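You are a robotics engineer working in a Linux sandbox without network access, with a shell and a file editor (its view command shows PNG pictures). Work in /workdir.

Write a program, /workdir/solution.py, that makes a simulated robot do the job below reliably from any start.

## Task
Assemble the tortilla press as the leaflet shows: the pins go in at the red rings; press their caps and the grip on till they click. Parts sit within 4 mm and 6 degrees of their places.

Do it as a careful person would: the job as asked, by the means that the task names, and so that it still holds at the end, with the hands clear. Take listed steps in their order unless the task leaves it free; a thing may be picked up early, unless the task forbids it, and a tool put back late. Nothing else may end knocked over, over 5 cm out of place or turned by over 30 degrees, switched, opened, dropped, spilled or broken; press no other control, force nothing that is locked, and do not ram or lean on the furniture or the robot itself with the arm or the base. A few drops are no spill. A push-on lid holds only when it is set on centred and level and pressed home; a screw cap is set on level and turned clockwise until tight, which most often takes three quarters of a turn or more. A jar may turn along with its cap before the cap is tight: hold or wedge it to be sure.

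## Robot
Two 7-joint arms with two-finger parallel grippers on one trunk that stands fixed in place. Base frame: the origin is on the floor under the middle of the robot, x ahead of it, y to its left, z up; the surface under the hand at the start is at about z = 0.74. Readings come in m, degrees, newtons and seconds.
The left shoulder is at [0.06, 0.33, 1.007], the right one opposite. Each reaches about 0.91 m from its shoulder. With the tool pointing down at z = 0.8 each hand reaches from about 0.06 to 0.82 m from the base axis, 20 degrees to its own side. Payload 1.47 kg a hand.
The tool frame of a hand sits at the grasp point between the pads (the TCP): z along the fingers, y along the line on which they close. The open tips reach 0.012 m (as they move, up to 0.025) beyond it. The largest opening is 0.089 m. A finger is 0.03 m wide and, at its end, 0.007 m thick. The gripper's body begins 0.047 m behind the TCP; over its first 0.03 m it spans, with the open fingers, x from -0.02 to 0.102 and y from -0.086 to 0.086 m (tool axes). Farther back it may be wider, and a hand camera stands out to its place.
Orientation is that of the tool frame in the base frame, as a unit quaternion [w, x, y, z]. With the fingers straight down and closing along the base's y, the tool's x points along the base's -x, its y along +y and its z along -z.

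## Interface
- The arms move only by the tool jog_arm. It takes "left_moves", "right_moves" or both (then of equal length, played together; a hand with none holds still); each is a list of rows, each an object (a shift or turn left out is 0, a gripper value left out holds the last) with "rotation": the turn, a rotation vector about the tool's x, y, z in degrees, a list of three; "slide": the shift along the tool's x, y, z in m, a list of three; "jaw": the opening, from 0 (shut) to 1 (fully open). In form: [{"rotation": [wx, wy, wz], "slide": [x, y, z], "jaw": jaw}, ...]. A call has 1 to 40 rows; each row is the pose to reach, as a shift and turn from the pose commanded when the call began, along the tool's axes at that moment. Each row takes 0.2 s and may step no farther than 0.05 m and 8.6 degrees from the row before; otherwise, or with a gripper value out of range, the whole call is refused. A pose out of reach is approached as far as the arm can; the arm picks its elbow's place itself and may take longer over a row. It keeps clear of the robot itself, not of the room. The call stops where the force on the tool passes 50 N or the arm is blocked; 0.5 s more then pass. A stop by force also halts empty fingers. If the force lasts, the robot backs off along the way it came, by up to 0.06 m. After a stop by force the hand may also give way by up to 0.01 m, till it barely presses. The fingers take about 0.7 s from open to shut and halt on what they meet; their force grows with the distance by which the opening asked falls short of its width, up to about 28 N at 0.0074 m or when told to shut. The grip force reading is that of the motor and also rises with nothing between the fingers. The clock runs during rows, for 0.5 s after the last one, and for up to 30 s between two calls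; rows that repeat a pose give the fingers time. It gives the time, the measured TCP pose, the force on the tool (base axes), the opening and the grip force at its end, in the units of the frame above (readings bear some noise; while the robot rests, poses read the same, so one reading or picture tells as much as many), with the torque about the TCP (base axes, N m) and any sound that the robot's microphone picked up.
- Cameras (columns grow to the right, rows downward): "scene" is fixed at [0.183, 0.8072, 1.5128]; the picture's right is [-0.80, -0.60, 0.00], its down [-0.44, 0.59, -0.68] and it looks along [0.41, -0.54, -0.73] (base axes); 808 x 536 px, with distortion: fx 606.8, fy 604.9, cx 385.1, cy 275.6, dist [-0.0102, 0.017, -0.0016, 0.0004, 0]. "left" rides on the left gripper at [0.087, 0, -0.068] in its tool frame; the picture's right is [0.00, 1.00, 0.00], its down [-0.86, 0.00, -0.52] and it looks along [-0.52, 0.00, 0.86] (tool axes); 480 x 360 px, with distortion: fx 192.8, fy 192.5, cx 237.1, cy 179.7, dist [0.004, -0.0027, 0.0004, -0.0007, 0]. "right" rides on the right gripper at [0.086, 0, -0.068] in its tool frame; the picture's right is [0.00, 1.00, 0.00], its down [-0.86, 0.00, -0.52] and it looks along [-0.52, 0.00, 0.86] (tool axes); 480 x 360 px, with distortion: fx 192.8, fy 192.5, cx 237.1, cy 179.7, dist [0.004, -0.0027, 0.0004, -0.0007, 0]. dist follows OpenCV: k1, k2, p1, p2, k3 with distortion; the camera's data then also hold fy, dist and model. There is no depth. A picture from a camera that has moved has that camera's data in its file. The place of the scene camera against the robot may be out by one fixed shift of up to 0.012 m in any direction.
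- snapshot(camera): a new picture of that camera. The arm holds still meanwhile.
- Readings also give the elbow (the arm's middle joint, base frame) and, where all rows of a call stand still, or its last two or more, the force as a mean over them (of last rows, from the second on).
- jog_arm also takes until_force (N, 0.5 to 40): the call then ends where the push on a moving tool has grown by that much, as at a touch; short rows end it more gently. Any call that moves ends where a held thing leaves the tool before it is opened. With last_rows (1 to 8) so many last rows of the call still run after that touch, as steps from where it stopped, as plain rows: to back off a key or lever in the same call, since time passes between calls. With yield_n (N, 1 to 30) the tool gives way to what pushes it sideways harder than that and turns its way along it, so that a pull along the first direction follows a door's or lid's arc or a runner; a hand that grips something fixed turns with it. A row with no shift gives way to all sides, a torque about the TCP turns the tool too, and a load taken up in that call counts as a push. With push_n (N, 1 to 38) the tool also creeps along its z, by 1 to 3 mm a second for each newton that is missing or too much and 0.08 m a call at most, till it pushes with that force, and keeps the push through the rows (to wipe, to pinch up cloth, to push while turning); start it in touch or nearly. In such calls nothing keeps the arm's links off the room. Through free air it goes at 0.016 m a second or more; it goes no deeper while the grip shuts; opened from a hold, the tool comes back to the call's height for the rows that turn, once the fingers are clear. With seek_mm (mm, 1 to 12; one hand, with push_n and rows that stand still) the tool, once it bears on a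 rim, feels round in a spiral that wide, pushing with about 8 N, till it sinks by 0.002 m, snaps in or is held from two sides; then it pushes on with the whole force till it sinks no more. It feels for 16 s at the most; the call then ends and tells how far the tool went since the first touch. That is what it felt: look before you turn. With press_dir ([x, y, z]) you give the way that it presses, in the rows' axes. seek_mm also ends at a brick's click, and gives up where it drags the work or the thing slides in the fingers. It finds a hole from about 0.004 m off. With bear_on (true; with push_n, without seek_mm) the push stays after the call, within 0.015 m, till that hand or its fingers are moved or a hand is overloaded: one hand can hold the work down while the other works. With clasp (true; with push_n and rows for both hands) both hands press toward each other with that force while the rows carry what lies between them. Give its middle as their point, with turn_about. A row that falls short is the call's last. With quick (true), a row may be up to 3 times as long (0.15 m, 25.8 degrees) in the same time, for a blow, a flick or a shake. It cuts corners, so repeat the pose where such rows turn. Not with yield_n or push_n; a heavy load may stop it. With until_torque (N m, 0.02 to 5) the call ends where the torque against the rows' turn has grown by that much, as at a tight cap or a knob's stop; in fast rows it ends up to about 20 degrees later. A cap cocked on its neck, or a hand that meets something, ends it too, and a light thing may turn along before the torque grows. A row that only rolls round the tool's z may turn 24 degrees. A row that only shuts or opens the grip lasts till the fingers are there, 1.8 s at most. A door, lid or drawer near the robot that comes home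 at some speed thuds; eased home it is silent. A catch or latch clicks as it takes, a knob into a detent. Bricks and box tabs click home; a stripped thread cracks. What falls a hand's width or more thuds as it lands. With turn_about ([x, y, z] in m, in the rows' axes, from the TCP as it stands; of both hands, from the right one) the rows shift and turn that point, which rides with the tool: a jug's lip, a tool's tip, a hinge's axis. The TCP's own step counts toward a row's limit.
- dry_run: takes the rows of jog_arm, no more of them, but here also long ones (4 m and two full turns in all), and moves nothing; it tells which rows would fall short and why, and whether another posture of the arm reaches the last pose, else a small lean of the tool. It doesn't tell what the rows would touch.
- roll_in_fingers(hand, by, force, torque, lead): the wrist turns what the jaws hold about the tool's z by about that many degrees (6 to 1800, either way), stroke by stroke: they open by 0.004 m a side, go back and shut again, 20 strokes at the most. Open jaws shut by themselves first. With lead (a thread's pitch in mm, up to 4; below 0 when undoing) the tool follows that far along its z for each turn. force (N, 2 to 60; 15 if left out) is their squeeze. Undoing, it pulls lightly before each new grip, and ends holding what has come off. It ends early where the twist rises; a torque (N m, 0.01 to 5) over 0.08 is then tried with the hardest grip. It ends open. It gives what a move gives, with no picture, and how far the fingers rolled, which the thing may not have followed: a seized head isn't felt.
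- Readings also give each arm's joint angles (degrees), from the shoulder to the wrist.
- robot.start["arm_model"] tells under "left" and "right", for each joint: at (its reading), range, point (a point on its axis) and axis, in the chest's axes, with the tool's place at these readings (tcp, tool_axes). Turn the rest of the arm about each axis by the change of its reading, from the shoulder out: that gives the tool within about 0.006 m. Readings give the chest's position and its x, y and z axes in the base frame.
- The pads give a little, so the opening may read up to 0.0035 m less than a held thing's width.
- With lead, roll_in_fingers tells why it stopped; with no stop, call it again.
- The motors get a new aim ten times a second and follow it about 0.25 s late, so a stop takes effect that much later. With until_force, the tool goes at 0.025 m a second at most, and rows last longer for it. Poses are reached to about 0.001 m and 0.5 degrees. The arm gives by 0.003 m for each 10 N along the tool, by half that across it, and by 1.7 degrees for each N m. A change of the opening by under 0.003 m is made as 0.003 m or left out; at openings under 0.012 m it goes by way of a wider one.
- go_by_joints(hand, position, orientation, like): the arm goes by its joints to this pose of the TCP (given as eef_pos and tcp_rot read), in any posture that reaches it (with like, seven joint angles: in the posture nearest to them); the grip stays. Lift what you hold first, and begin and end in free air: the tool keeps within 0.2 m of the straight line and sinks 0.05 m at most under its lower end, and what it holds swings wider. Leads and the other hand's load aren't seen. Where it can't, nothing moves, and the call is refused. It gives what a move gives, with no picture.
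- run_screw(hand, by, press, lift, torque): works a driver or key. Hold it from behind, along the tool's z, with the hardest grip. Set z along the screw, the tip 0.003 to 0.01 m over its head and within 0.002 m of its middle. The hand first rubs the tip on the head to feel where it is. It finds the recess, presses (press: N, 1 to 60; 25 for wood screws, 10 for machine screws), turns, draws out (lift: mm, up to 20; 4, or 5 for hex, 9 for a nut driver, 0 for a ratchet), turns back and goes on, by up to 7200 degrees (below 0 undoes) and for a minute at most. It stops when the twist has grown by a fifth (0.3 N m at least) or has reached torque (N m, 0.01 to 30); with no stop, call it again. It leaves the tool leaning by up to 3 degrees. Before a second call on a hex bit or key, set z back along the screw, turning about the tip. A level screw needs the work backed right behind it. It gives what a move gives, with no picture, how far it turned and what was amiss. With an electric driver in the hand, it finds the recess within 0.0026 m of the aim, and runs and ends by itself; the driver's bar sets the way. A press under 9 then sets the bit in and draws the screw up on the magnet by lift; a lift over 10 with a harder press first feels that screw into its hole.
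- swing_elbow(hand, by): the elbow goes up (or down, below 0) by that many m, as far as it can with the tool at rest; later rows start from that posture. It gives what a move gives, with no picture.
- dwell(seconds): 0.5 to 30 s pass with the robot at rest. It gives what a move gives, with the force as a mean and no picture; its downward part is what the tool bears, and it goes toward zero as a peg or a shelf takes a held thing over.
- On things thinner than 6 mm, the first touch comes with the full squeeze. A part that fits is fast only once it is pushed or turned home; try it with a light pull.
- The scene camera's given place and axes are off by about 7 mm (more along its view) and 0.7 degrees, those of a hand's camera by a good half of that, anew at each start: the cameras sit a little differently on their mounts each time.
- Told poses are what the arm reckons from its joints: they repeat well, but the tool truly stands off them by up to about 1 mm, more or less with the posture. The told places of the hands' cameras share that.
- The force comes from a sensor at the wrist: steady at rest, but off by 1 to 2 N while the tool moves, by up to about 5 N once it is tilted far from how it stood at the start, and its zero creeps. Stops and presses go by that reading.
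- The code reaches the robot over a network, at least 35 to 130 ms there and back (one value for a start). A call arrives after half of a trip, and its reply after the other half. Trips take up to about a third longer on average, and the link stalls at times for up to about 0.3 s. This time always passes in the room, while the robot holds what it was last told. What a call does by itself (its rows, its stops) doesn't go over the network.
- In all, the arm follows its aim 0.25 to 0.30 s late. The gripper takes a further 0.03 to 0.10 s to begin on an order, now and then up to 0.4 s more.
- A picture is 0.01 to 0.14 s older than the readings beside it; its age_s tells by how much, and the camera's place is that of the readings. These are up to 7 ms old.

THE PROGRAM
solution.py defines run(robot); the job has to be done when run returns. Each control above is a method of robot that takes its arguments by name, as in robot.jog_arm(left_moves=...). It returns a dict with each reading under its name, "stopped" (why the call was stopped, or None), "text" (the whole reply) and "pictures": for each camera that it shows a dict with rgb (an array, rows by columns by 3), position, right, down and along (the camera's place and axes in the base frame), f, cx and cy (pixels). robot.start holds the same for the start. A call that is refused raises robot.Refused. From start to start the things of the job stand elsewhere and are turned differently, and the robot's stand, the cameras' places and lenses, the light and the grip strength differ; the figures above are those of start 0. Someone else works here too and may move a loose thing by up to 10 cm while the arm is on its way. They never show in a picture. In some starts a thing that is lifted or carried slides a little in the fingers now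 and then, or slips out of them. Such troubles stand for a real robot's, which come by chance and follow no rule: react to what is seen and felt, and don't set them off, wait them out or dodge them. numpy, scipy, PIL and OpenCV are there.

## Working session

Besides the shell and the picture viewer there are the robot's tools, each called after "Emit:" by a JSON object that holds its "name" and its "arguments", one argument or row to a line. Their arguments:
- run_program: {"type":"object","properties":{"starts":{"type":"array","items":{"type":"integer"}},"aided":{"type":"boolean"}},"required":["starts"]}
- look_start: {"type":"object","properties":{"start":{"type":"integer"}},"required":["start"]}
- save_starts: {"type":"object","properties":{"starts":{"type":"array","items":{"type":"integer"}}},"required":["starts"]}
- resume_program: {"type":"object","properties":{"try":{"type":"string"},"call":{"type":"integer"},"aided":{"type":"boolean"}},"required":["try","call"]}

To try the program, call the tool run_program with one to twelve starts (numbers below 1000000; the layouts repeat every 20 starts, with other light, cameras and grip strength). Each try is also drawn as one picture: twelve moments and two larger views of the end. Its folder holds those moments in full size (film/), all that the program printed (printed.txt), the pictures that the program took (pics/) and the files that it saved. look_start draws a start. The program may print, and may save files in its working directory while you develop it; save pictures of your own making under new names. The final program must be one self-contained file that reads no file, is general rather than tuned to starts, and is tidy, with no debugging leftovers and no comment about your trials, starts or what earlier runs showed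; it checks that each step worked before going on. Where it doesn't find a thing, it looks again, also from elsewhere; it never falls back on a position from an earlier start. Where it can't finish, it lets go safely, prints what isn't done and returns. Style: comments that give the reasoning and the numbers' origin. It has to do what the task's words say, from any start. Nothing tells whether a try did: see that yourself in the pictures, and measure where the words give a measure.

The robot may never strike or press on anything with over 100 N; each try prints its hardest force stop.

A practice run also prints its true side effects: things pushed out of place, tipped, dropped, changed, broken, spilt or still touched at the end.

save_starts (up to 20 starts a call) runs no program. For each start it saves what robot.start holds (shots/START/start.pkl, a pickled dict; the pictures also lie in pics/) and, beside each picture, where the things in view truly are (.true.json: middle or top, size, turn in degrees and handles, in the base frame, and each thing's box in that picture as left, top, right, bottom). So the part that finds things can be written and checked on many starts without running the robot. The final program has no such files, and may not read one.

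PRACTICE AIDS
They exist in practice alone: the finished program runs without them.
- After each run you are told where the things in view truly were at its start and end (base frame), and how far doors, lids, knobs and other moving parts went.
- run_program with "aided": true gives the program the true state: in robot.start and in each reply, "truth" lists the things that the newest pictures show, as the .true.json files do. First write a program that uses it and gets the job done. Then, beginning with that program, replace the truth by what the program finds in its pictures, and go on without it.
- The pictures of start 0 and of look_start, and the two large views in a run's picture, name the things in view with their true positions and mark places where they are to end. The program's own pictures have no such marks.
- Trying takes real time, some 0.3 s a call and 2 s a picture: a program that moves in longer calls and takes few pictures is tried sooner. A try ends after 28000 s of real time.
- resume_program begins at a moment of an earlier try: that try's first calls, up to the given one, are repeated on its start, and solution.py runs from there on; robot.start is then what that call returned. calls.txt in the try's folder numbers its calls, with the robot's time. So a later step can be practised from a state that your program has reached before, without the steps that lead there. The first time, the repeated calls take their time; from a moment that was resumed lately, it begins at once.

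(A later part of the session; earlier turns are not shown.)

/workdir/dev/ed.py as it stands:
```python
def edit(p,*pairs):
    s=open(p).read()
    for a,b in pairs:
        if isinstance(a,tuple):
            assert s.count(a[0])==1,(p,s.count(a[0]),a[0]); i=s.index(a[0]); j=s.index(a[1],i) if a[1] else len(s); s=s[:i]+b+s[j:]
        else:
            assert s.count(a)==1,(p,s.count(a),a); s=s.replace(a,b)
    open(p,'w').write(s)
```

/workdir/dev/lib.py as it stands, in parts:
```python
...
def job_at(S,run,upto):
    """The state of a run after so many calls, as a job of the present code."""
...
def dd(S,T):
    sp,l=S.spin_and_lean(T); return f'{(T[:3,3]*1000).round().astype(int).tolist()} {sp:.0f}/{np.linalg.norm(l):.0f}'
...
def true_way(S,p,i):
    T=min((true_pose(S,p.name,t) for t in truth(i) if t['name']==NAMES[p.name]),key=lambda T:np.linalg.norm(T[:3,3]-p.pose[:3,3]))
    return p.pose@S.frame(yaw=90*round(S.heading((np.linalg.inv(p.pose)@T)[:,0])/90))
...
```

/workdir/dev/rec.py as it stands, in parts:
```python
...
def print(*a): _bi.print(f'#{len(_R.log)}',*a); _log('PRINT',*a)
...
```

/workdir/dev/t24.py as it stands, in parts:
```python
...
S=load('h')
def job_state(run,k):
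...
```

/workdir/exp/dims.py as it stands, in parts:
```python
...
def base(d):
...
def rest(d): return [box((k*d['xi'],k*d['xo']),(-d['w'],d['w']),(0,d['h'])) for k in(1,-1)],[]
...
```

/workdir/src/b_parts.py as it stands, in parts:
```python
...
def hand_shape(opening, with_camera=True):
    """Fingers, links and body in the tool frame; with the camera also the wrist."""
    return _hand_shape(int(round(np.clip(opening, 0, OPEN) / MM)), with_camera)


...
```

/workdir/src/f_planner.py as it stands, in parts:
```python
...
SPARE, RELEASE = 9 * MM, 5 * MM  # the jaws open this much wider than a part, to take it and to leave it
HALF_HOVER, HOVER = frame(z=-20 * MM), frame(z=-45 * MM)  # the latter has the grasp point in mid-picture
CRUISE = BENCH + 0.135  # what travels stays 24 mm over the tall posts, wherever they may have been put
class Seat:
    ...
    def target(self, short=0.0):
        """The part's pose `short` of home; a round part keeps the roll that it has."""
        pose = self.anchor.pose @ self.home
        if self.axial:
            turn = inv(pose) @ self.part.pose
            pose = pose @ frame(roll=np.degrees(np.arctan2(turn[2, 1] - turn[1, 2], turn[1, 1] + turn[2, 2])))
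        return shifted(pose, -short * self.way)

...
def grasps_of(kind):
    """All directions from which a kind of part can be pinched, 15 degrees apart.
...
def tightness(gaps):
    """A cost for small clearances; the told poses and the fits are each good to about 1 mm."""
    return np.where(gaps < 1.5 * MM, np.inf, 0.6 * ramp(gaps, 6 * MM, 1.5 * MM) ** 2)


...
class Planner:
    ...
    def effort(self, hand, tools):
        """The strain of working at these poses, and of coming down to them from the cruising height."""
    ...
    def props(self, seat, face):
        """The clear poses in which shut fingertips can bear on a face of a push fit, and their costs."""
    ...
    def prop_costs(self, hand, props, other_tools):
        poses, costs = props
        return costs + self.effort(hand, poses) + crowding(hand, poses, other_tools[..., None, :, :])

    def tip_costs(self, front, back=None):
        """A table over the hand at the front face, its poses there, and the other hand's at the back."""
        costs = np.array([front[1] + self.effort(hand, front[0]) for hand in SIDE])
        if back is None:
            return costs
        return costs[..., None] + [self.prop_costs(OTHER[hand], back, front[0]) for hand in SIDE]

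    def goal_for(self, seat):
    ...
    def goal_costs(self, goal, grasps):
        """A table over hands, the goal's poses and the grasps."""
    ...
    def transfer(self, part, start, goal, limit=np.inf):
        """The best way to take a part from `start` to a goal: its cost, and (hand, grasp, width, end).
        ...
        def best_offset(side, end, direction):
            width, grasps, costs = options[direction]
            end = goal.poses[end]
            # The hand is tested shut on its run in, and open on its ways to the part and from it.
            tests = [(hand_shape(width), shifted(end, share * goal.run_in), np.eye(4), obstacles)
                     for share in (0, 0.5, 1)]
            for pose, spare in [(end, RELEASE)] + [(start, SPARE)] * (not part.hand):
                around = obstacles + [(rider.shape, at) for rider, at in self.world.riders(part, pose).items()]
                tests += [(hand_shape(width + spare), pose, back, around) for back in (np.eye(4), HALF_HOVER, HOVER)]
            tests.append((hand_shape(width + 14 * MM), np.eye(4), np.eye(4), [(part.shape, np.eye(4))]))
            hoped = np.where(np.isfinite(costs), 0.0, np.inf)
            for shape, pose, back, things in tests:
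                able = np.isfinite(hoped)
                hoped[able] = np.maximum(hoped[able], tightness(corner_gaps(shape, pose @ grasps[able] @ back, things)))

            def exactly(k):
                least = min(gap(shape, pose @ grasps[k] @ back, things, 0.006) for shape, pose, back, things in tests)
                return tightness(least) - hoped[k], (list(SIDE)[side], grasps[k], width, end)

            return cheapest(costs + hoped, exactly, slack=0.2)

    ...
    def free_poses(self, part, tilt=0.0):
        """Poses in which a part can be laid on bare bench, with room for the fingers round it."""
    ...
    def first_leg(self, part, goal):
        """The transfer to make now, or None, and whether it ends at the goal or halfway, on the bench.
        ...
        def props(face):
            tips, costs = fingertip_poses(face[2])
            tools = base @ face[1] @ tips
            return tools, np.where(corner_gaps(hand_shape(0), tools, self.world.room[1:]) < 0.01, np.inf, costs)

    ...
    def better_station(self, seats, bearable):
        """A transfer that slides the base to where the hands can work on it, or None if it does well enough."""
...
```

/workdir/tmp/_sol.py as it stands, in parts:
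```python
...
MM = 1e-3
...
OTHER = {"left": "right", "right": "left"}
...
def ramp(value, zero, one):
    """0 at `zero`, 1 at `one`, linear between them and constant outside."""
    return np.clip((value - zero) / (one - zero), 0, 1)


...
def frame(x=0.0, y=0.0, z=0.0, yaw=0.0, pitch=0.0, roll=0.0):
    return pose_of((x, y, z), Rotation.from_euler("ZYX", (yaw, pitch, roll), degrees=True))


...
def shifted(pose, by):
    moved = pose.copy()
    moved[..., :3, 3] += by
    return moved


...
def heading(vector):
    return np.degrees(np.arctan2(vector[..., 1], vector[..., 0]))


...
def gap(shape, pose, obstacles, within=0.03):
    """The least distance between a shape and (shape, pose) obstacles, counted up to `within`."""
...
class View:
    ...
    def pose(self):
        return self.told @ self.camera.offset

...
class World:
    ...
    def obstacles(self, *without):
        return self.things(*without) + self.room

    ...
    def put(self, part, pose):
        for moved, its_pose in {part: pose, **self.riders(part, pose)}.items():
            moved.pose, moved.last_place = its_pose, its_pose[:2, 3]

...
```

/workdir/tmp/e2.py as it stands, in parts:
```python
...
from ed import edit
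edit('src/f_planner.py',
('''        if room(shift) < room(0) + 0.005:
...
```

```bash
cd /workdir && sed -n 15,140p runs/014_start58/log.txt | grep -v "fit " | cut -c1-200 | head -90
```

```text
  # 23 t45 jog   R [579.7, -30.4, 950.1] 90/0 w88.7 F[-0.05, 0.04, -0.25] el[0.21, -0.24, 1.25] 
  # 24 snap right
 STOCK
SURVEY base[632, 155, 740]/-94 lid[618, 418, 740]/-1 lever[621, -10, 740]/-97 grip[830, 45, 753]/-154 pin[499, -175, 760]/65 pin[548, -198, 760]/65 cap[663, -183, 750]/92 cap[639, -129, 750]/55
STEP lid
 FIND_FRONT lid
  # 26 t64 jog   R [435.4, -424.9, 991.4] -157/0 w88.7 F[-0.07, 0.04, 0.19] el[0.02, -0.36, 1.3] 
  # 27 t67 jog   R [399.9, -519.7, 1000.4] -130/0 w88.7 F[-0.1, 0.32, -0.07] el[0.0, -0.37, 1.3] 
  # 28 t68 go_by_joints   R [400.0, -519.6, 1000.1] -130/0 w88.7 F[0.1, 0.1, 0.2] el[0.03, -0.32, 1.3] 
  # 30 t71 jog   L [601.9, 474.7, 934.7] 120/0 w88.7 F[0.51, -0.13, 0.04] el[0.2, 0.37, 1.27] 
  # 31 snap left
      signs 0.72 0.61
 PLAN lid left [617.6, 427.2, 785.7] -91/0 -> [640.5, 154.3, 816.2] 176/0 final
 PICK lid
  # 33 t78 jog   L [617.3, 427.1, 887.3] -91/0 w44.7 F[0.27, -0.2, -0.06] el[0.22, 0.34, 1.26] 
  # 34 t82 jog 10.0  L [617.6, 427.0, 830.7] -90/0 w44.5 F[0.24, -0.1, 0.0] 
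  # 35 snap left
  # 36 t85 jog 10.0  L [618.5, 427.3, 786.5] -91/0 w44.5 F[0.13, -0.16, -0.03] 
  # 37 t86 jog   L [618.3, 427.3, 786.6] -91/0 w36.0 F[-0.08, -0.17, 0.53] el[0.26, 0.34, 1.23] 
  # 38 t92 jog 10.0  L [618.5, 427.3, 922.3] -91/0 w36.0 F[0.17, -0.06, -4.65] 
  # 40 t98 jog   L [641.4, 154.1, 920.5] 176/1 w36.0 F[0.11, -0.11, -4.68] el[0.24, 0.28, 1.24] 
  # 41 t99 jog 10.0  L [640.2, 154.3, 909.2] 175/0 w36.0 F[0.15, -0.05, -4.63] 
  # 43 t104 jog   R [629.5, -32.2, 1032.7] -180/40 w88.7 F[-0.87, -0.08, 0.31] el[0.23, -0.31, 1.25] 
  # 44 snap right
    sight [93.0, 0.8, 0.3]
 GUIDE [93.0, 0.8, 0.3]
  # 45 t109 jog 4.0  L [641.1, 155.0, 864.0] 175/0 w36.0 F[0.31, -0.16, -4.62] 
    short 47.7
  # 46 snap right
    sight [48.0, 0.4, 0.5]
  # 47 t114 jog 4.0  L [641.4, 154.9, 816.6] 176/0 w36.0 F[-0.76, 0.18, -1.85] stopped in row 20 (left hand): the force on the tool changed by as much as was asked; the commanded pose now lies on the 
    short 0.6
  # 48 t115 jog   L [641.5, 155.0, 816.6] 176/0 w40.5 F[0.19, -0.1, -0.7] el[0.27, 0.28, 1.21] 
  # 49 t118 jog 10.0  L [641.7, 155.1, 862.2] 176/0 w40.5 F[0.12, -0.17, -0.04] 
 EXAMINE [0.6, 0.2, 0.4]
  # 51 t123 jog   R [399.9, -520.2, 999.3] -130/0 w88.7 F[0.04, -0.39, -0.11] el[0.03, -0.32, 1.3] 
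  # 52 t124 go_by_joints   R [400.0, -520.1, 999.3] -130/0 w88.7 F[-0.1, -0.1, 0.0] el[0.03, -0.32, 1.3] 
  # 53 t126 jog 10.0  L [642.1, 155.2, 898.7] 176/0 w40.5 F[0.19, -0.13, -0.01] 
  # 55 t130 jog   L [564.6, 132.1, 942.4] -150/20 w88.7 F[0.22, -0.41, 0.02] el[0.13, 0.3, 1.3] 
  # 56 snap left
      signs 0.88 0.88
DONE lid [-0.2  1.3  0.4]
STEP lid's pin
 DRAG_CLEAR pin
PRINT lid's pin: there is no way to take the pin
 DRAG_CLEAR pin
PRINT lid's pin: there is no way to take the pin
  # 58 t142 jog   L [619.0, 439.8, 982.3] 55/0 w88.7 F[0.14, -0.16, 0.14] el[0.2, 0.35, 1.27] 
  # 59 t143 jog 10.0  L [620.3, 440.1, 979.5] 55/0 w88.7 F[0.26, -0.15, -0.03] 
  # 60 snap left
  # 62 t147 jog   L [600.3, 359.8, 980.5] 145/0 w88.7 F[0.17, -0.06, -0.05] el[0.18, 0.33, 1.28] 
  # 63 snap left
  # 65 t151 jog   L [580.2, 310.1, 980.7] -125/0 w88.7 F[0.12, -0.13, -0.02] el[0.16, 0.32, 1.29] 
  # 66 snap left
  # 68 t157 jog   L [399.4, 518.7, 999.8] 130/0 w88.7 F[0.24, 0.08, -0.2] el[0.0, 0.37, 1.3] 
  # 69 t158 go_by_joints   L [399.5, 518.9, 999.8] 130/0 w88.7 F[0.3, 0.0, 0.1] el[0.03, 0.31, 1.3] 
  # 71 t163 jog   R [619.9, -160.1, 979.9] -55/0 w88.7 F[-0.05, 0.37, 0.05] el[0.22, -0.31, 1.26] 
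  # 72 snap right
  # 74 t167 jog   R [640.1, -159.8, 979.8] -145/0 w88.7 F[-0.18, -0.12, 0.12] el[0.23, -0.29, 1.25] 
  # 75 snap right
  # 77 t172 jog   R [579.8, -89.8, 979.7] 125/0 w88.7 F[0.06, 0.04, 0.04] el[0.19, -0.26, 1.27] 
  # 78 snap right
 STOCK
 EXAMINE [-0.2, 1.3, 0.4]
  # 80 t178 jog   R [597.1, 78.0, 941.2] -120/20 w88.7 F[-0.01, 0.15, 0.0] el[0.22, -0.24, 1.24] 
  # 81 snap right
      signs 0.84 0.72
 PICK base
  # 83 t190 jog   R [403.3, -521.0, 997.3] -130/0 w88.7 F[0.09, -0.22, -0.03] el[0.03, -0.33, 1.3] 
  # 84 t191 jog 10.0  R [400.3, -520.0, 999.5] -130/0 w88.7 F[-0.23, 0.17, -0.06] 
  # 85 t192 go_by_joints   R [400.3, -520.1, 999.6] -130/0 w88.7 F[-0.1, 0.1, 0.0] el[0.03, -0.32, 1.3] 
  # 87 t196 jog   L [518.3, 194.6, 891.5] 86/0 w48.8 F[0.36, -0.43, 0.01] el[0.15, 0.32, 1.29] 
  # 88 snap left
  # 89 t199 jog 10.0  L [516.5, 194.5, 847.8] 85/0 w48.8 F[0.27, 0.04, -0.13] 
  # 90 t201 jog   L [517.1, 194.7, 848.4] 86/0 w40.5 F[0.44, 0.01, 0.38] el[0.17, 0.32, 1.28] 
  # 91 t203 jog 20  L [480.0, 195.2, 848.8] 86/0 w40.5 F[6.28, 0.66, 0.04] 
  # 92 t205 jog   L [479.8, 195.2, 848.8] 86/0 w45.2 F[0.16, -0.01, -0.01] el[0.13, 0.31, 1.3] 
  # 93 t208 jog 10.0  L [477.9, 193.7, 893.6] 85/0 w45.2 F[0.05, 0.08, 0.12] 
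  # 94 t210 jog 10.0  L [477.5, 193.9, 898.5] 85/0 w45.2 F[0.16, 0.07, -0.02] 
  # 96 t213 jog   L [573.2, 249.6, 947.5] 120/20 w88.7 F[0.35, 0.1, -0.03] el[0.16, 0.34, 1.29] 
  # 97 snap left
 DRAG_CLEAR pin
PRINT lid's pin: there is no way to take the pin
 DRAG_CLEAR pin
PRINT lid's pin: there is no way to take the pin
 DRAG_CLEAR pin
PRINT lid's pin: there is no way to take the pin
  # 99 t236 jog   L [620.1, 319.5, 980.6] 125/0 w88.7 F[0.49, 0.43, 0.14] el[0.2, 0.34, 1.27] 
  # 100 snap left
  # 102 t241 jog   L [599.9, 240.1, 980.0] -145/0 w88.7 F[0.2, 0.02, 0.08] el[0.18, 0.31, 1.28] 
```

```bash
cd /workdir && for r in 64 62 63 57; do echo == $r; grep -E "PRINT|FALLEN|PLAN|DRAG|LAY" runs/014_start$r/log.txt | tail -24 | cut -c1-150 | uniq; done
```

```text
== 64
 PLAN lid left [575.3, 433.6, 786.0] -145/0 -> [566.3, 159.2, 816.1] -177/0 final
 PLAN pin right [464.9, -189.2, 775.9] 99/15 -> [674.4, 100.5, 810.7] 96/21 final
 PLAN cap right [662.6, -191.7, 769.2] 155/0 -> [579.3, -160.0, 769.4] -90/0 stage
PRINT DROP cap carry 0.20 [663.0, -109.0, 886.0]
PRINT lid's pin's cap: the cap slipped out of the fingers
  FALLEN before [829.5, -25.9, 750.4] ypr [53.0, -0.0, 0.0] 0.72
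  FALLEN after [829.5, -25.9, 750.4] ypr [53.0, -0.0, 0.0] 0.72
 DRAG_CLEAR cap
PRINT lid's pin's cap: there is no way to take the cap
 DRAG_CLEAR cap
PRINT lid's pin's cap: there is no way to take the cap
 DRAG_CLEAR cap
PRINT lid's pin's cap: there is no way to take the cap
 DRAG_CLEAR cap
PRINT lid's pin's cap: there is no way to take the cap
 DRAG_CLEAR cap
PRINT lid's pin's cap: there is no way to take the cap
 DRAG_CLEAR cap
PRINT lid's pin's cap: there is no way to take the cap
 DRAG_CLEAR cap
PRINT lid's pin's cap: there is no way to take the cap
PRINT Not done: lid's pin's cap, lever, lever's pin, lever's pin's cap, grip
PRINT calls 203 real 657 cpu 76
== 62
  FALLEN before [494.8, -129.8, 760.2] ypr [76.0, 0.0, 0.0] 0.5
  FALLEN after [494.8, -129.8, 760.2] ypr [76.0, 0.0, 0.0] 0.5
 PLAN pin right [490.7, -145.7, 776.6] 76/15 -> [481.9, 99.3, 847.9] 82/21 final
 PLAN cap right [836.9, -136.2, 771.6] -169/30 -> [573.9, -5.7, 772.1] 150/30 stage
PRINT DROP cap lift [845.0, -135.0, 797.0]
PRINT lever's pin's cap: the cap slipped out of the fingers
  FALLEN before [873.0, -128.3, 750.5] ypr [96.0, -0.0, 0.0] 0.37
  FALLEN after [873.0, -128.3, 750.5] ypr [96.0, -0.0, 0.0] 0.37
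 DRAG_CLEAR cap
PRINT lever's pin's cap: there is no way to take the cap
 DRAG_CLEAR cap
PRINT lever's pin's cap: there is no way to take the cap
 DRAG_CLEAR cap
PRINT lever's pin's cap: there is no way to take the cap
 DRAG_CLEAR cap
PRINT lever's pin's cap: there is no way to take the cap
 DRAG_CLEAR cap
PRINT lever's pin's cap: there is no way to take the cap
 DRAG_CLEAR cap
PRINT lever's pin's cap: there is no way to take the cap
 DRAG_CLEAR cap
PRINT lever's pin's cap: there is no way to take the cap
PRINT Not done: lever's pin's cap, grip
PRINT calls 522 real 1553 cpu 157
== 63
 DRAG_CLEAR cap
  FALLEN before [372.7, 40.8, 750.5] ypr [89.0, 0.0, 0.0] 0.0
  FALLEN after [358.8, 43.6, 742.6] ypr [90.0, 0.0, 3.0] 0.1
  FALLEN before [649.6, -33.8, 749.3] ypr [0.0, 90.0, -0.0] 0.29
  FALLEN after [650.1, -33.1, 750.8] ypr [85.0, 83.0, 86.0] 0.44
PRINT lever's pin's cap: the cap is not where it was
 DRAG_CLEAR cap
  FALLEN before [385.6, -221.3, 750.8] ypr [27.0, -90.0, 6.0] 0.01
  FALLEN after [385.6, -221.3, 750.8] ypr [27.0, -90.0, 6.0] 0.01
 PLAN cap left [387.4, -212.3, 771.9] 78/45 -> [423.4, -73.8, 772.7] 30/13 stage
  FALLEN before [649.9, -33.2, 750.8] ypr [70.0, -90.0, 21.0] 0.52
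  FALLEN after [649.8, -32.9, 751.2] ypr [-126.0, -88.0, -143.0] 0.57
PRINT lever's pin's cap: the cap was not where it had been
 DRAG_CLEAR cap
  FALLEN before [375.9, 39.9, 750.5] ypr [67.0, -0.0, 0.0] 0.0
  FALLEN after [362.0, 43.0, 742.5] ypr [84.0, 9.0, 12.0] 0.11
  FALLEN before [372.8, 40.2, 750.5] ypr [89.0, -0.0, -0.0] 0.0
  FALLEN after [363.2, 42.0, 744.5] ypr [91.0, -1.0, 11.0] 0.11
PRINT lever's pin's cap: the cap is not where it was
  FALLEN before [650.4, -33.6, 749.3] ypr [117.0, 90.0, 25.0] 0.62
  FALLEN after [650.1, -33.0, 750.6] ypr [83.0, 89.0, -9.0] 0.79
PRINT lever's pin's cap: the cap is not where it was
PRINT Not done: lever's pin's cap, grip
PRINT calls 918 real 2986 cpu 260
== 57
 LAY_DOWN cap
 PLAN cap left [494.5, -47.8, 771.4] 120/0 -> [673.6, 231.4, 816.2] -86/0 final
 PLAN lever left [619.8, 11.6, 771.8] -179/15 -> [522.5, 157.5, 848.3] -176/15 final
 PLAN pin right [502.2, -169.6, 776.4] 67/15 -> [451.1, 85.6, 847.1] 95/15 final
PRINT DROP pin carry 0.64 [468.0, 9.0, 887.0]
PRINT lever's pin: the pin slipped out of the fingers
  FALLEN before [838.1, 171.6, 751.0] ypr [88.0, 3.0, 0.0] 0.11
  FALLEN after [842.2, 171.7, 738.3] ypr [90.0, -3.0, -11.0] 0.18
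 DRAG_CLEAR pin
PRINT lever's pin: there is no way to take the pin
 DRAG_CLEAR pin
PRINT lever's pin: there is no way to take the pin
 DRAG_CLEAR pin
PRINT lever's pin: there is no way to take the pin
 DRAG_CLEAR pin
PRINT lever's pin: there is no way to take the pin
 DRAG_CLEAR pin
PRINT lever's pin: there is no way to take the pin
 DRAG_CLEAR pin
PRINT lever's pin: there is no way to take the pin
 DRAG_CLEAR pin
PRINT lever's pin: there is no way to take the pin
PRINT Not done: lever's pin, lever's pin's cap, grip
PRINT calls 496 real 1431 cpu 81
```

```bash
cd /workdir && cat > dev/t33.py <<'E'
import sys; sys.path.insert(0,'dev')
from t24 import *
for run in ('013_start58','014_start58','012_start58'):
    job=job_state(run,1); P=job.planner; w=job.world; seat=job.seats[1]; part=seat.part; pose=part.pose
    print(run,'base',(w.base.pose[:2,3]*1000).round(),round(S.heading(w.base.pose[:,0])),'pin',(pose[:3,3]*1000).round(1),S.Rotation.from_matrix(pose[:3,:3]).as_euler('ZYX',degrees=True).round(1),'rest',None if w.rest.pose is None else ((w.rest.pose[:3,3]*1000).round(1),S.heading(w.rest.pose[:,0])),'other',(w.pins[1].pose[:3,3]*1000).round(1))
    goal=P.goal_for(seat); typ,opts=S.grasps_of(part.kind)
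    taking=np.array([P.effort(h,pose@typ) for h in S.SIDE]); gc=P.goal_costs(goal,typ).min(1)
    print(' taking finite',np.isfinite(taking).sum(1),'min',taking.min(1),'goal',np.isfinite(gc).sum(1),gc.min(1),'both',np.isfinite(taking+gc).sum(1),(taking+gc).min(1))
    print(' direct',P.transfer(part,pose,goal)[0]); st=P.free_poses(part); print(' free',len(st))
    t=time.time(); r=P.first_leg(part,goal); print(' leg',r[0] and (r[0][0],dd(S,pose@r[0][1]),dd(S,r[0][3]@r[0][1])),r[1],time.time()-t)
E
python dev/t33.py; grep PLAN runs/01[23]_start58/log.txt | head -12
```

```text
013_start58 base [632. 155.] -94 pin [ 547.7 -197.9  759.9] [64.5 -0.  -0. ] rest (array([ 545.8, -137.8,  739.6]), np.float64(64.85553004550133)) other [ 498.9 -174.9  759.8]
 taking finite [ 6 14] min [9.57494715e-01 2.42753643e-08] goal [6 8] [2.07351144 0.54735424] both [1 4] [3.06125108 0.72523042]
 direct 2.6193316061536462
 free 1198
 leg ('right', '[541, -211, 782] 65/15', '[732, 83, 814] 90/33') True 0.0713505744934082
014_start58 base [632. 155.] -94 pin [ 499.  -174.9  759.8] [64.6 -0.   0. ] rest (array([ 546.1, -137.9,  739.6]), np.float64(64.88563788809145)) other [ 548.1 -197.9  759.9]
 taking finite [ 8 14] min [1.98252906e-01 3.80948166e-07] goal [6 8] [2.0741976  0.54653898] both [1 4] [2.4775022  0.72483726]
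 direct inf
 free 1195
 leg None True 2.071563959121704
012_start58 base [631. 155.] -94 pin [ 547.8 -197.9  760. ] [64.6 -0.  -0. ] rest (array([ 546.2, -137.8,  739.8]), np.float64(64.86714068623719)) other [ 499.  -174.8  759.9]
 taking finite [ 6 14] min [9.55253566e-01 6.33908581e-08] goal [6 8] [2.07480286 0.54558333] both [1 4] [3.05772739 0.72353971]
 direct 2.463734906855016
 free 1204
 leg ('right', '[541, -211, 782] 65/15', '[731, 82, 814] 90/33') True 0.08445262908935547
runs/012_start58/log.txt: PLAN lid left [617.5, 409.7, 785.7] 89/0 -> [640.5, 154.4, 816.1] 176/0 final
runs/012_start58/log.txt: PLAN pin right [541.4, -211.3, 782.1] 65/15 -> [731.4, 82.4, 813.6] 90/33 final
runs/012_start58/log.txt: PLAN cap right [662.6, -183.4, 771.1] -87/0 -> [610.0, -70.0, 771.4] -90/0 stage
runs/012_start58/log.txt: PLAN cap left [610.0, -58.6, 770.7] -90/15 -> [747.0, 211.5, 814.8] -96/21 final
runs/012_start58/log.txt: PLAN lever left [618.9, -9.8, 771.1] 173/15 -> [592.9, 158.2, 849.5] 176/15 final
runs/012_start58/log.txt: PLAN pin right [492.0, -189.6, 776.2] 65/15 -> [511.3, 97.4, 847.2] 86/15 final
runs/012_start58/log.txt: PLAN cap right [638.0, -128.6, 771.2] -124/0 -> [580.0, -70.0, 771.4] -90/0 stage
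runs/012_start58/log.txt: PLAN cap left [580.0, -58.6, 770.7] -90/15 -> [519.4, 228.4, 851.2] -94/15 final
runs/012_start58/log.txt: PLAN grip right [813.8, 37.5, 769.9] -154/45 -> [622.4, -10.0, 770.1] 180/45 stage
runs/012_start58/log.txt: PLAN grip left [634.1, -10.0, 774.6] 180/15 -> [719.0, 156.4, 853.5] 178/21 final
runs/013_start58/log.txt: PLAN lid left [617.5, 427.3, 785.7] -91/0 -> [640.5, 154.3, 816.2] 176/0 final
runs/013_start58/log.txt: PLAN pin right [541.3, -211.4, 782.1] 65/15 -> [731.6, 82.7, 814.1] 90/33 final
```

```bash
cd /workdir && cat > dev/t34.py <<'E'
import sys; sys.path.insert(0,'dev')
from t24 import *
for run in ('013_start58','014_start58'):
    job=job_state(run,1); P=job.planner; w=job.world; seat=job.seats[1]; part=seat.part; pose=part.pose
    goal=P.goal_for(seat); typ,opts=S.grasps_of(part.kind)
    taking=np.array([P.effort(h,pose@typ) for h in S.SIDE]); tab=taking[:,None]+P.goal_costs(goal,typ)
    names=[p.name for p in w.parts+[w.rest] if p.pose is not None and p is not part]+['bench','wall','leaf']; obs=w.obstacles(part)
    print(run,[ (T[:3,3].round(3),round(S.heading(T[:,0]))) for s,T in w.room], 'lid',(np.linalg.inv(w.base.pose)@w.lid.pose)[:3,3].round(4))
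    for flat in np.argsort(tab,axis=None)[:8]:
        h,e,d=np.unravel_index(flat,tab.shape)
        width,gr,costs=opts[d]; best=(-1,None); end=goal.poses[e]
        for g,c in zip(gr,costs):
            if np.isfinite(c):
                tests={'s':(width+S.SPARE,pose@g),'e':(width+S.RELEASE,end@g),'eh':(width+S.RELEASE,end@g@S.HOVER),'r':(width,S.shifted(end,goal.run_in/2)@g),'r1':(width,S.shifted(end,goal.run_in)@g)}
                gs={(k,n):S.gap(S.hand_shape(wd),T,[o],0.01) for k,(wd,T) in tests.items() for n,o in zip(names,obs)}
                k=min(gs,key=gs.get)
                if gs[k]>best[0]: best=(gs[k],k,round(c,2),(g[:3,3]*1000).round())
        print(' ',h,dd(S,end@typ[d]),round(tab[h,e,d],2),round(best[0]*1000,1),best[1:])
E
python dev/t34.py
```

```text
013_start58 [(array([0.  , 0.  , 0.74]), 0), (array([0.963, 0.   , 0.74 ]), 0), (array([0.828, 0.518, 0.74 ]), -4)] lid [-0.0002  0.001   0.0296]
  1 [735, 88, 809] 94/41 0.73 -0.6 (('e', 'lid'), np.float64(1.31), array([-17.,   0.,  20.]))
  1 [732, 88, 806] 98/52 0.74 -2.1 (('e', 'lid'), np.float64(1.44), array([-15.,   0.,  22.]))
  1 [734, 93, 811] 90/33 0.9 1.6 (('e', 'lid'), np.float64(1.15), array([-15.,   0.,  22.]))
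  1 [736, 84, 806] 98/52 1.15 -7.0 (('s', 'bench'), np.float64(0.28), array([-6.,  0., 18.]))
  1 [736, 84, 806] -82/52 1.27 -1.4 (('e', 'lid'), np.float64(0.92), array([-19.,   0.,  16.]))
  1 [739, 88, 811] 90/33 1.32 2.1 (('e', 'lid'), np.float64(1.0), array([-21.,   0.,  16.]))
  1 [731, 93, 808] 92/47 1.37 -2.0 (('e', 'lid'), np.float64(1.15), array([-15.,   0.,  22.]))
  1 [739, 84, 808] 92/47 1.51 -7.0 (('s', 'bench'), np.float64(0.29), array([-12.,   0.,  18.]))
014_start58 [(array([0.  , 0.  , 0.74]), 0), (array([0.963, 0.   , 0.74 ]), 0), (array([0.828, 0.519, 0.74 ]), -4)] lid [-0.0004  0.0013  0.0297]
  1 [735, 88, 809] 94/41 0.72 -0.5 (('e', 'lid'), np.float64(1.31), array([-17.,   0.,  20.]))
  1 [732, 88, 806] 98/52 0.74 -2.7 (('e', 'lid'), np.float64(0.68), array([-14.,   0.,  20.]))
  1 [734, 92, 811] 90/33 0.92 1.3 (('e', 'lid'), np.float64(1.15), array([-15.,   0.,  22.]))
  1 [736, 84, 806] 98/52 1.15 -7.2 (('s', 'bench'), np.float64(0.28), array([-6.,  0., 18.]))
  1 [736, 84, 806] -82/52 1.3 -1.7 (('e', 'lid'), np.float64(0.92), array([-19.,   0.,  16.]))
  1 [739, 87, 811] 90/33 1.32 1.3 (('e', 'lid'), np.float64(1.0), array([-21.,   0.,  16.]))
  1 [731, 93, 808] 92/47 1.38 -2.7 (('e', 'lid'), np.float64(0.8), array([-12.,   0.,  22.]))
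  1 [739, 83, 808] 92/47 1.51 -7.2 (('s', 'bench'), np.float64(0.29), array([-12.,   0.,  18.]))
```

```bash
cd /workdir && cat dev/t27.py; sed -n 140,215p runs/014_start58/log.txt | grep -v -E "fit |jog|snap|go_by" | cut -c1-200; ls runs | grep -E "^01[12]" | tr '\n' ' '
```

```text
import sys; sys.path.insert(0,'dev')
from t24 import *
for run in sorted(os.path.basename(d) for a in sys.argv[1:] for d in glob.glob(f'runs/{a}*')):
    job=job_state(run,0); w=job.world; t=time.time(); P=job.planner; seats=[s for s in job.seats if s.axial]
    o=f"{run[-7:]} {(w.base.pose[:2,3]*1000).round()} {S.heading(w.base.pose[:,0]):.0f} {[round(float(P.step_effort(w.base.pose,s)),1) for s in seats]}"
    plan=P.better_station(seats,1.6)
    if plan: o+=f" -> {plan[0]} {((plan[3]-w.base.pose)[:2,3]*1000).round()} {S.heading((np.linalg.inv(w.base.pose)@plan[3])[:,0]):.0f} {[round(float(P.step_effort(plan[3],s)),1) for s in seats]} {time.time()-t:.0f}s"
    print(o,flush=True)
      signs 0.86 0.75
 PLAN pin right [492.3, -189.6, 776.0] 65/15 -> [702.4, 85.6, 810.4] 89/21 final
 PICK pin
PRINT DROP pin carry 0.67 [641.0, 8.0, 887.0]
PRINT lid's pin: the pin slipped out of the fingers
 LOCATE pin
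  FALLEN before [642.6, 20.6, 751.0] ypr [21.0, 3.0, 0.0] 0.41
  FALLEN after [642.6, 20.7, 750.7] ypr [20.0, 4.0, -0.0] 0.47
 DRAG_CLEAR pin
 LOCATE pin
011_start40 011_start41 011_start42 011_start43 011_start44 011_start45 011_start46 011_start47 011_start48 011_start49 011_start50 011_start51 012_start52 012_start53 012_start54 012_start55 012_start56 012_start57 012_start58 012_start59 012_start62 012_start64 012_start66 012_start67 
```

```bash
cd /workdir && cat > dev/t35.py <<'E'
import sys; sys.path.insert(0,'dev')
from t24 import *
job=job_at(S,'014_start58',97); P=job.planner; w=job.world; seat=job.seats[1]; part=seat.part; pose=part.pose
print('failed',{h:len(v) for h,v in job.arms.failed.items()},'base',(w.base.pose[:3,3]*1000).round(1),S.Rotation.from_matrix(w.base.pose[:3,:3]).as_euler('ZYX',degrees=True).round(1))
goal=P.goal_for(seat); typ,opts=S.grasps_of(part.kind)
taking=np.array([P.effort(h,pose@typ) for h in S.SIDE]); tab=taking[:,None]+P.goal_costs(goal,typ)
names=[p.name for p in w.parts+[w.rest] if p.pose is not None and p is not part]+['bench','wall','leaf']; obs=w.obstacles(part)
print('lid',(np.linalg.inv(w.base.pose)@w.lid.pose)[:3,3].round(4),S.Rotation.from_matrix((np.linalg.inv(w.base.pose)@w.lid.pose)[:3,:3]).as_euler('ZYX',degrees=True).round(1))
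for flat in np.argsort(tab,axis=None)[:10]:
        h,e,d=np.unravel_index(flat,tab.shape)
        width,gr,costs=opts[d]; best=(-1,None); end=goal.poses[e]
        for g,c in zip(gr,costs):
            if np.isfinite(c):
                tests={'s':(width+S.SPARE,pose@g),'e':(width+S.RELEASE,end@g),'eh':(width+S.RELEASE,end@g@S.HOVER),'r':(width,S.shifted(end,goal.run_in/2)@g),'r1':(width,S.shifted(end,goal.run_in)@g)}
                gs={(k,n):S.gap(S.hand_shape(wd),T,[o],0.01) for k,(wd,T) in tests.items() for n,o in zip(names,obs)}
                k=min(gs,key=gs.get)
                if gs[k]>best[0]: best=(gs[k],k,round(c,2),(g[:3,3]*1000).round())
        print(' ',h,dd(S,end@typ[d]),round(tab[h,e,d],2),round(best[0]*1000,1),best[1:])
print(P.transfer(part,pose,goal)[0])
E
python dev/t35.py
```

```text
failed {'left': 0, 'right': 0} base [594.4 157.9 739.5] [-93.4  -0.   -0. ]
lid [-0.0003  0.0011  0.0297] [ 0.5 -0.1  0.1]
  1 [699, 92, 809] 95/41 0.52 -0.8 (('e', 'lid'), np.float64(1.31), array([-17.,   0.,  20.]))
  1 [698, 97, 810] 91/33 0.55 1.0 (('e', 'lid'), np.float64(1.15), array([-15.,   0.,  22.]))
  1 [703, 92, 810] 91/33 0.71 1.3 (('e', 'lid'), np.float64(1.0), array([-21.,   0.,  16.]))
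  1 [696, 93, 806] 99/52 0.72 -2.9 (('e', 'lid'), np.float64(1.44), array([-15.,   0.,  22.]))
  1 [700, 88, 806] 99/52 0.95 -7.3 (('s', 'bench'), np.float64(0.45), array([-15.,   0.,  18.]))
  1 [703, 88, 807] 93/47 1.02 -7.2 (('s', 'bench'), np.float64(0.29), array([-12.,   0.,  18.]))
  1 [703, 97, 812] 89/21 1.03 1.4 (('e', 'lid'), np.float64(0.59), array([-14.,   0.,  20.]))
  1 [703, 88, 807] -87/47 1.12 0.6 (('e', 'lid'), np.float64(0.91), array([-21.,   0.,  15.]))
  1 [700, 88, 806] -81/52 1.38 -1.9 (('e', 'base'), np.float64(0.45), array([-18.,   0.,  15.]))
  1 [707, 88, 808] 87/45 1.64 -7.3 (('s', 'bench'), np.float64(0.45), array([-15.,   0.,  18.]))
inf
```

```bash
cd /workdir && cat > tmp/e3.py <<'E'
import sys; sys.path.insert(0,'dev')
from ed import edit
edit('src/f_planner.py',
('''            # The hand is tested shut on its run in, and open on its ways to the part and from it.
''','''            # The hand is tested shut on its run in, and open on its ways to the part and from it.
            # To let go it needs no margin, since a light touch does no harm then.
'''),
('''[(end, RELEASE)] + [(start, SPARE)]''','''[(end, RELEASE - 2 * MARGIN)] + [(start, SPARE)]'''),
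('''HALF_HOVER, HOVER =''','''MARGIN = 1.5 * MM  # the least clearance: the told poses and the fits are each good to about 1 mm
HALF_HOVER, HOVER ='''),
('''    """A cost for small clearances; the told poses and the fits are each good to about 1 mm."""
    return np.where(gaps < 1.5 * MM, np.inf, 0.6 * ramp(gaps, 6 * MM, 1.5 * MM) ** 2)''',
'''    """A cost for small clearances."""
    return np.where(gaps < MARGIN, np.inf, 0.6 * ramp(gaps, 6 * MM, MARGIN) ** 2)'''))
E
python tmp/e3.py; cat > dev/t36.py <<'E'
# plan-only simulation of the whole job, with perturbations
import sys; sys.path.insert(0,'dev')
from t24 import *
seed=int(sys.argv[1])
for run in sorted(os.path.basename(d) for a in sys.argv[2:] for d in glob.glob(f'runs/{a}*')):
    job=job_state(run,0); w=job.world; P=job.planner; t=time.time(); rng=np.random.default_rng(seed*1000+int(run.split('start')[1]))
    if any(p.pose is None for p in w.parts): print(run,'incomplete'); continue
    if seed%2:
        for grp in (w.pins,w.caps): grp[0].pose,grp[1].pose=grp[1].pose,grp[0].pose
    n=int(run.split('start')[1])
    for p in (w.lid,w.lever,w.grip,*w.caps):
        p.pose=true_way(S,p,n); p.front_known=True
    w.base.pose=S.shifted(w.base.pose,np.r_[rng.normal(0,.001,2),0])
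    o=f'{run[-7:]} {(w.base.pose[:2,3]*1000).round()}'
    for seat in job.seats:
        part=seat.part
        plan=P.better_station([s for s in job.seats if s.axial and not s.checked],1.6)
        if plan: o+=f' <{((plan[3]-w.base.pose)[:2,3]*1000).round()}>'; w.put(w.base,S.shifted(plan[3],np.r_[rng.normal(0,.002,2),0]))
        goal=P.goal_for(seat); o+=' |'
        for k in range(4):
            plan,final=P.first_leg(part,goal)
            if plan is None: o+=' NOWAY!!'+seat.name; break
            if final: o+=f' {plan[0][0]}{P.transfer(part,part.pose,goal)[0]:.1f}'; break
            o+=f' {plan[0][0]}>'; part.pose=S.shifted(plan[3],np.r_[rng.normal(0,.001,2),0])@S.frame(yaw=rng.normal(0,2))
        else: o+=' LOOP!!'
        part.pose=plan[3] if plan else seat.anchor.pose@seat.home
        if plan and seat.snaps:
            c=P.prop_costs(S.OTHER[plan[0]],P.props(seat,seat.faces[1]),seat.target()@plan[1]).min(); o+=f' p{c:.1f}'+'!!'*(not np.isfinite(c))
        if seat.axial:
            c=P.tip_costs(*[P.props(seat,f) for f in seat.faces]).min(); o+=f' f{c:.1f}'+'!!'*(not np.isfinite(c))
        else: part.pose=seat.target()@S.frame(*rng.uniform(-.0018,.0018,2),0,rng.uniform(-.7,.7))
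        if part in w.pins:
            e=job.seats[job.seats.index(seat)-1]; e.part.pose=e.target()@S.frame(rng.uniform(-.002,.002),rng.uniform(-.0006,.0006),0,rng.uniform(-.7,.7))
        w.mounted.append(part); seat.checked=True
    print(o,f'{time.time()-t:.0f}s',flush=True)
E
(python dev/t36.py 0 011 012 > tmp/p0.txt 2>&1 &) ; timeout 560 python dev/t36.py 1 011 012 > tmp/p1.txt 2>&1; cat tmp/p0.txt tmp/p1.txt | cut -c1-200
```

```text
start40 [633. 200.] <[-40.   0.]> | l0.1 | r2.5 f0.2 | l1.9 p0.6 f0.6 | l0.6 | r0.8 f0.0 | l1.2 p0.3 f0.2 | l1.2 p0.4 f0.8 8s
start41 [556. 112.] | l0.1 | l> l1.0 f0.0 | r1.2 p0.3 f0.2 | l0.7 | r> l1.0 f0.1 | r1.3 p0.4 f0.3 | r4.2 p1.6 f0.8 9s
start42 [601. 152.] | l0.4 | r1.6 f0.2 | r> l1.1 p0.7 f0.4 | l0.9 | r0.8 f0.0 | r> l1.0 p0.6 f0.3 | l2.3 p0.4 f0.9 9s
start43 [584.  74.] | l0.1 | r0.9 f0.1 | r> l1.2 p0.4 f0.3 | r0.4 | l2.5 f0.0 | r> l1.1 p0.3 f0.2 | l1.1 p0.3 f0.8 7s
start44 [559. 158.] | l0.1 | r1.4 f0.2 | r> l1.8 p0.5 f0.4 | l0.4 | r0.8 f0.0 | l1.3 p0.3 f0.2 | l1.5 p0.3 f0.7 5s
start45 [608. 302.] <[-20. -20.]> | l0.1 | l2.6 f0.1 | l2.3 p1.1 f1.1 | l0.6 | r1.0 f0.0 | l2.5 p0.4 f0.3 | l> l1.1 p0.4 f0.9 23s
start46 [639. 148.] | l0.4 | r2.6 f0.4 | r> l1.6 p0.8 f0.8 | l0.6 | r0.7 f0.0 | l1.4 p0.3 f0.3 | r> l1.2 p0.3 f1.1 5s
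start47 [605. 204.] | l0.1 | r2.7 f0.2 | r> l1.4 p0.6 f0.6 | l0.6 | r0.9 f0.0 | r> l1.1 p0.3 f0.3 | r> l1.1 p0.4 f0.9 7s
start48 [519. 133.] | l0.1 | r0.9 f0.1 | r1.0 p0.6 f0.8 | l0.8 | r> r1.0 f0.1 | l2.0 p0.3 f0.5 | r0.6 p0.0 f0.1 4s
start49 [601. 156.] | l0.2 | r2.1 f0.2 | l3.5 p0.4 f0.5 | l0.2 | r0.7 f0.0 | l1.4 p0.3 f0.3 | l1.4 p0.3 f1.0 10s
start50 [612. 137.] | l0.5 | r2.0 f0.3 | r> l1.3 p0.8 f0.5 | l0.5 | r0.8 f0.0 | r> l1.1 p0.3 f0.2 | l1.1 p0.3 f1.1 7s
start51 [605. 167.] | l0.7 | r2.4 f0.2 | l2.8 p0.7 f0.7 | l0.2 | r0.7 f0.0 | l1.9 p0.3 f0.2 | r> l1.0 p0.3 f1.0 5s
start52 [592. 100.] | l0.4 | r1.1 f0.2 | r> l1.5 p0.4 f0.4 | r0.4 | r0.7 f0.0 | r> l1.5 p0.6 f0.2 | r> l0.9 p0.3 f0.8 9s
start53 [630. 172.] | l0.1 | r2.1 f0.2 | l1.7 p0.5 f0.6 | l0.5 | r1.3 f0.0 | r> l1.1 p0.4 f0.3 | l2.5 p0.6 f1.3 5s
start54 [614. 180.] | l0.9 | r> l1.9 f0.0 | r1.3 p0.3 f0.3 | l> l0.2 | r> l1.0 f0.1 | r2.3 p0.4 f0.5 | r4.5 p2.0 f1.3 7s
start55 [613. 173.] | l0.6 | r3.2 f0.3 | l2.7 p1.0 f0.8 | l0.9 | r0.9 f0.0 | r> l1.1 p0.3 f0.2 | l1.6 p0.3 f0.9 8s
start56 [600. 181.] | l0.1 | r2.2 f0.2 | l1.9 p0.5 f0.5 | l0.4 | r0.8 f0.0 | l1.4 p0.3 f0.2 | r> l1.1 p0.4 f0.9 4s
start57 [660. 171.] <[-40.   0.]> | l0.1 | r2.8 f0.3 | r> l2.0 p0.8 f0.8 | l0.4 | r0.8 f0.0 | l1.9 p0.3 f0.2 | r> l0.9 p0.3 f0.9 11s
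start58 [631. 155.] | l0.1 | r2.4 f0.3 | r> l1.6 p0.6 f0.6 | l0.4 | r0.9 f0.0 | r> l1.1 p0.3 f0.2 | r> l1.2 p0.4 f1.2 6s
start59 [659.  98.] | l0.3 | r2.3 f0.5 | l3.6 p0.7 f0.8 | l0.9 | r0.7 f0.1 | r> l1.1 p0.3 f0.2 | r> l1.9 p0.4 f1.2 14s
start62 [599. 152.] | l0.4 | r1.5 f0.2 | r> l1.1 p0.7 f0.4 | l1.0 | r0.8 f0.0 | r> l1.0 p0.6 f0.3 | l2.3 p0.4 f0.9 8s
start64 [557. 159.] | l0.1 | r1.3 f0.2 | r> l1.8 p0.4 f0.4 | l0.4 | r0.8 f0.0 | l1.3 p0.3 f0.2 | l1.5 p0.4 f0.7 4s
start66 [640. 146.] | l0.4 | r2.6 f0.5 | r> l2.0 p0.8 f0.8 | l0.9 | r0.7 f0.0 | l1.4 p0.3 f0.2 | r> l1.1 p0.3 f1.1 5s
start67 [605. 203.] | l0.1 | r2.7 f0.2 | r> l1.4 p0.6 f0.6 | l0.6 | r0.9 f0.0 | r> l1.1 p0.3 f0.3 | r> l1.2 p0.4 f0.9 7s
start40 [635. 200.] <[-40.   0.]> | l0.1 | r2.6 f0.2 | l1.6 p0.7 f0.6 | l0.7 | r0.8 f0.0 | l1.5 p0.3 f0.2 | l1.3 p0.4 f0.8 8s
start41 [558. 113.] | l0.1 | r> l2.1 f0.0 | r1.3 p0.3 f0.2 | l0.7 | l> l1.0 f0.1 | r1.3 p0.4 f0.3 | r4.2 p1.7 f0.8 9s
start42 [603. 150.] | l0.4 | r1.6 f0.2 | r> l1.3 p0.8 f0.4 | l0.9 | r0.8 f0.0 | r> l1.3 p0.6 f0.3 | l2.3 p0.4 f0.9 9s
start43 [583.  74.] | l0.1 | l> r1.5 f0.1 | r> l1.2 p0.4 f0.3 | r0.4 | r0.7 f0.0 | r> l1.1 p0.3 f0.2 | l1.2 p0.3 f0.8 7s
start44 [558. 156.] | l0.1 | r1.4 f0.2 | l1.4 p0.4 f0.4 | l0.4 | r0.8 f0.0 | r> l1.7 p0.3 f0.2 | l1.5 p0.3 f0.7 5s
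start45 [607. 301.] <[-20. -20.]> | l0.1 | l3.1 f0.1 | l3.3 p1.1 f1.1 | l0.6 | r1.0 f0.0 | l1.4 p0.4 f0.3 | l> l0.9 p0.4 f0.9 24s
start46 [639. 148.] | l0.4 | r2.6 f0.4 | l1.9 p0.8 f0.8 | l0.7 | r0.7 f0.0 | r> l1.1 p0.3 f0.3 | r> l1.2 p0.3 f1.1 6s
start47 [606. 204.] | l0.1 | r2.7 f0.2 | r> l1.5 p0.6 f0.6 | l0.6 | r0.9 f0.0 | r> l1.1 p0.3 f0.3 | r> l1.1 p0.4 f0.9 7s
start48 [520. 131.] | l0.1 | r> l1.1 f0.1 | r1.0 p0.6 f0.8 | l0.7 | r0.8 f0.1 | r2.7 p1.3 f0.5 | r0.6 p0.0 f0.1 4s
start49 [600. 154.] | l0.2 | r2.1 f0.2 | l1.7 p0.5 f0.5 | l0.2 | r0.7 f0.0 | l3.2 p0.2 f0.3 | l1.5 p0.3 f1.0 14s
start50 [614. 138.] | l0.5 | r2.1 f0.3 | r> l1.3 p0.5 f0.5 | l0.5 | r0.8 f0.0 | r> l1.1 p0.3 f0.2 | l1.2 p0.3 f1.1 8s
start51 [605. 169.] | l0.7 | r2.4 f0.2 | l2.3 p0.7 f0.7 | l0.2 | r0.7 f0.0 | l2.4 p0.3 f0.2 | r> l0.7 p0.4 f1.0 4s
start52 [593.  99.] | l0.4 | r1.3 f0.2 | r> l1.3 p0.4 f0.4 | r0.4 | r0.7 f0.0 | r> l1.4 p0.3 f0.2 | r> l0.9 p0.3 f0.8 9s
start53 [630. 174.] | l0.1 | r2.4 f0.2 | r> l2.2 p0.5 f0.6 | l0.5 | r1.1 f0.0 | l1.2 p0.4 f0.3 | l2.5 p0.6 f1.3 4s
start54 [615. 179.] | l0.9 | r> l1.9 f0.0 | r1.6 p0.3 f0.3 | l> l0.2 | r> l1.0 f0.1 | r2.0 p0.4 f0.5 | r4.5 p2.0 f1.3 8s
start55 [613. 175.] | l0.6 | r3.1 f0.3 | r> l1.8 p1.3 f0.8 | l0.9 | r1.0 f0.0 | l2.0 p0.3 f0.2 | l1.6 p0.3 f0.9 6s
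start56 [602. 183.] | l0.1 | r2.3 f0.2 | l1.7 p0.5 f0.5 | l0.4 | r0.8 f0.0 | l1.7 p0.3 f0.2 | r> l1.0 p0.4 f1.1 4s
start57 [659. 169.] <[-40.   0.]> | l0.1 | r2.5 f0.3 | l2.4 p0.7 f0.7 | l0.4 | r0.7 f0.0 | r> l1.1 p0.3 f0.2 | r> l1.0 p0.3 f0.9 11s
start58 [631. 156.] | l0.1 | r2.4 f0.3 | r> l2.1 p0.6 f0.6 | l0.4 | r0.8 f0.0 | r> l1.1 p0.3 f0.2 | r> l1.2 p0.4 f1.2 6s
start59 [659.  97.] | l0.3 | r2.3 f0.5 | r> l2.5 p0.7 f0.8 | l1.2 | r0.7 f0.1 | l2.8 p0.2 f0.2 | r> l1.9 p0.4 f1.2 6s
start62 [601. 154.] | l0.4 | r1.6 f0.2 | r> l1.4 p0.5 f0.4 | l0.6 | r0.8 f0.0 | r> l1.3 p0.6 f0.3 | l2.4 p0.4 f0.9 9s
start64 [557. 160.] | l0.1 | r1.2 f0.2 | l1.4 p0.4 f0.4 | l0.4 | r0.8 f0.0 | r> l1.6 p0.3 f0.2 | l1.5 p0.4 f0.7 5s
start66 [639. 147.] | l0.4 | r2.6 f0.4 | l1.9 p0.8 f0.8 | l0.8 | r0.7 f0.0 | r> l1.1 p0.3 f0.2 | r> l1.1 p0.3 f1.1 5s
start67 [606. 204.] | l0.1 | r2.7 f0.2 | r> l1.5 p0.6 f0.6 | l0.6 | r0.9 f0.0 | r> l1.1 p0.3 f0.3 | r> l1.1 p0.4 f0.9 6s
```

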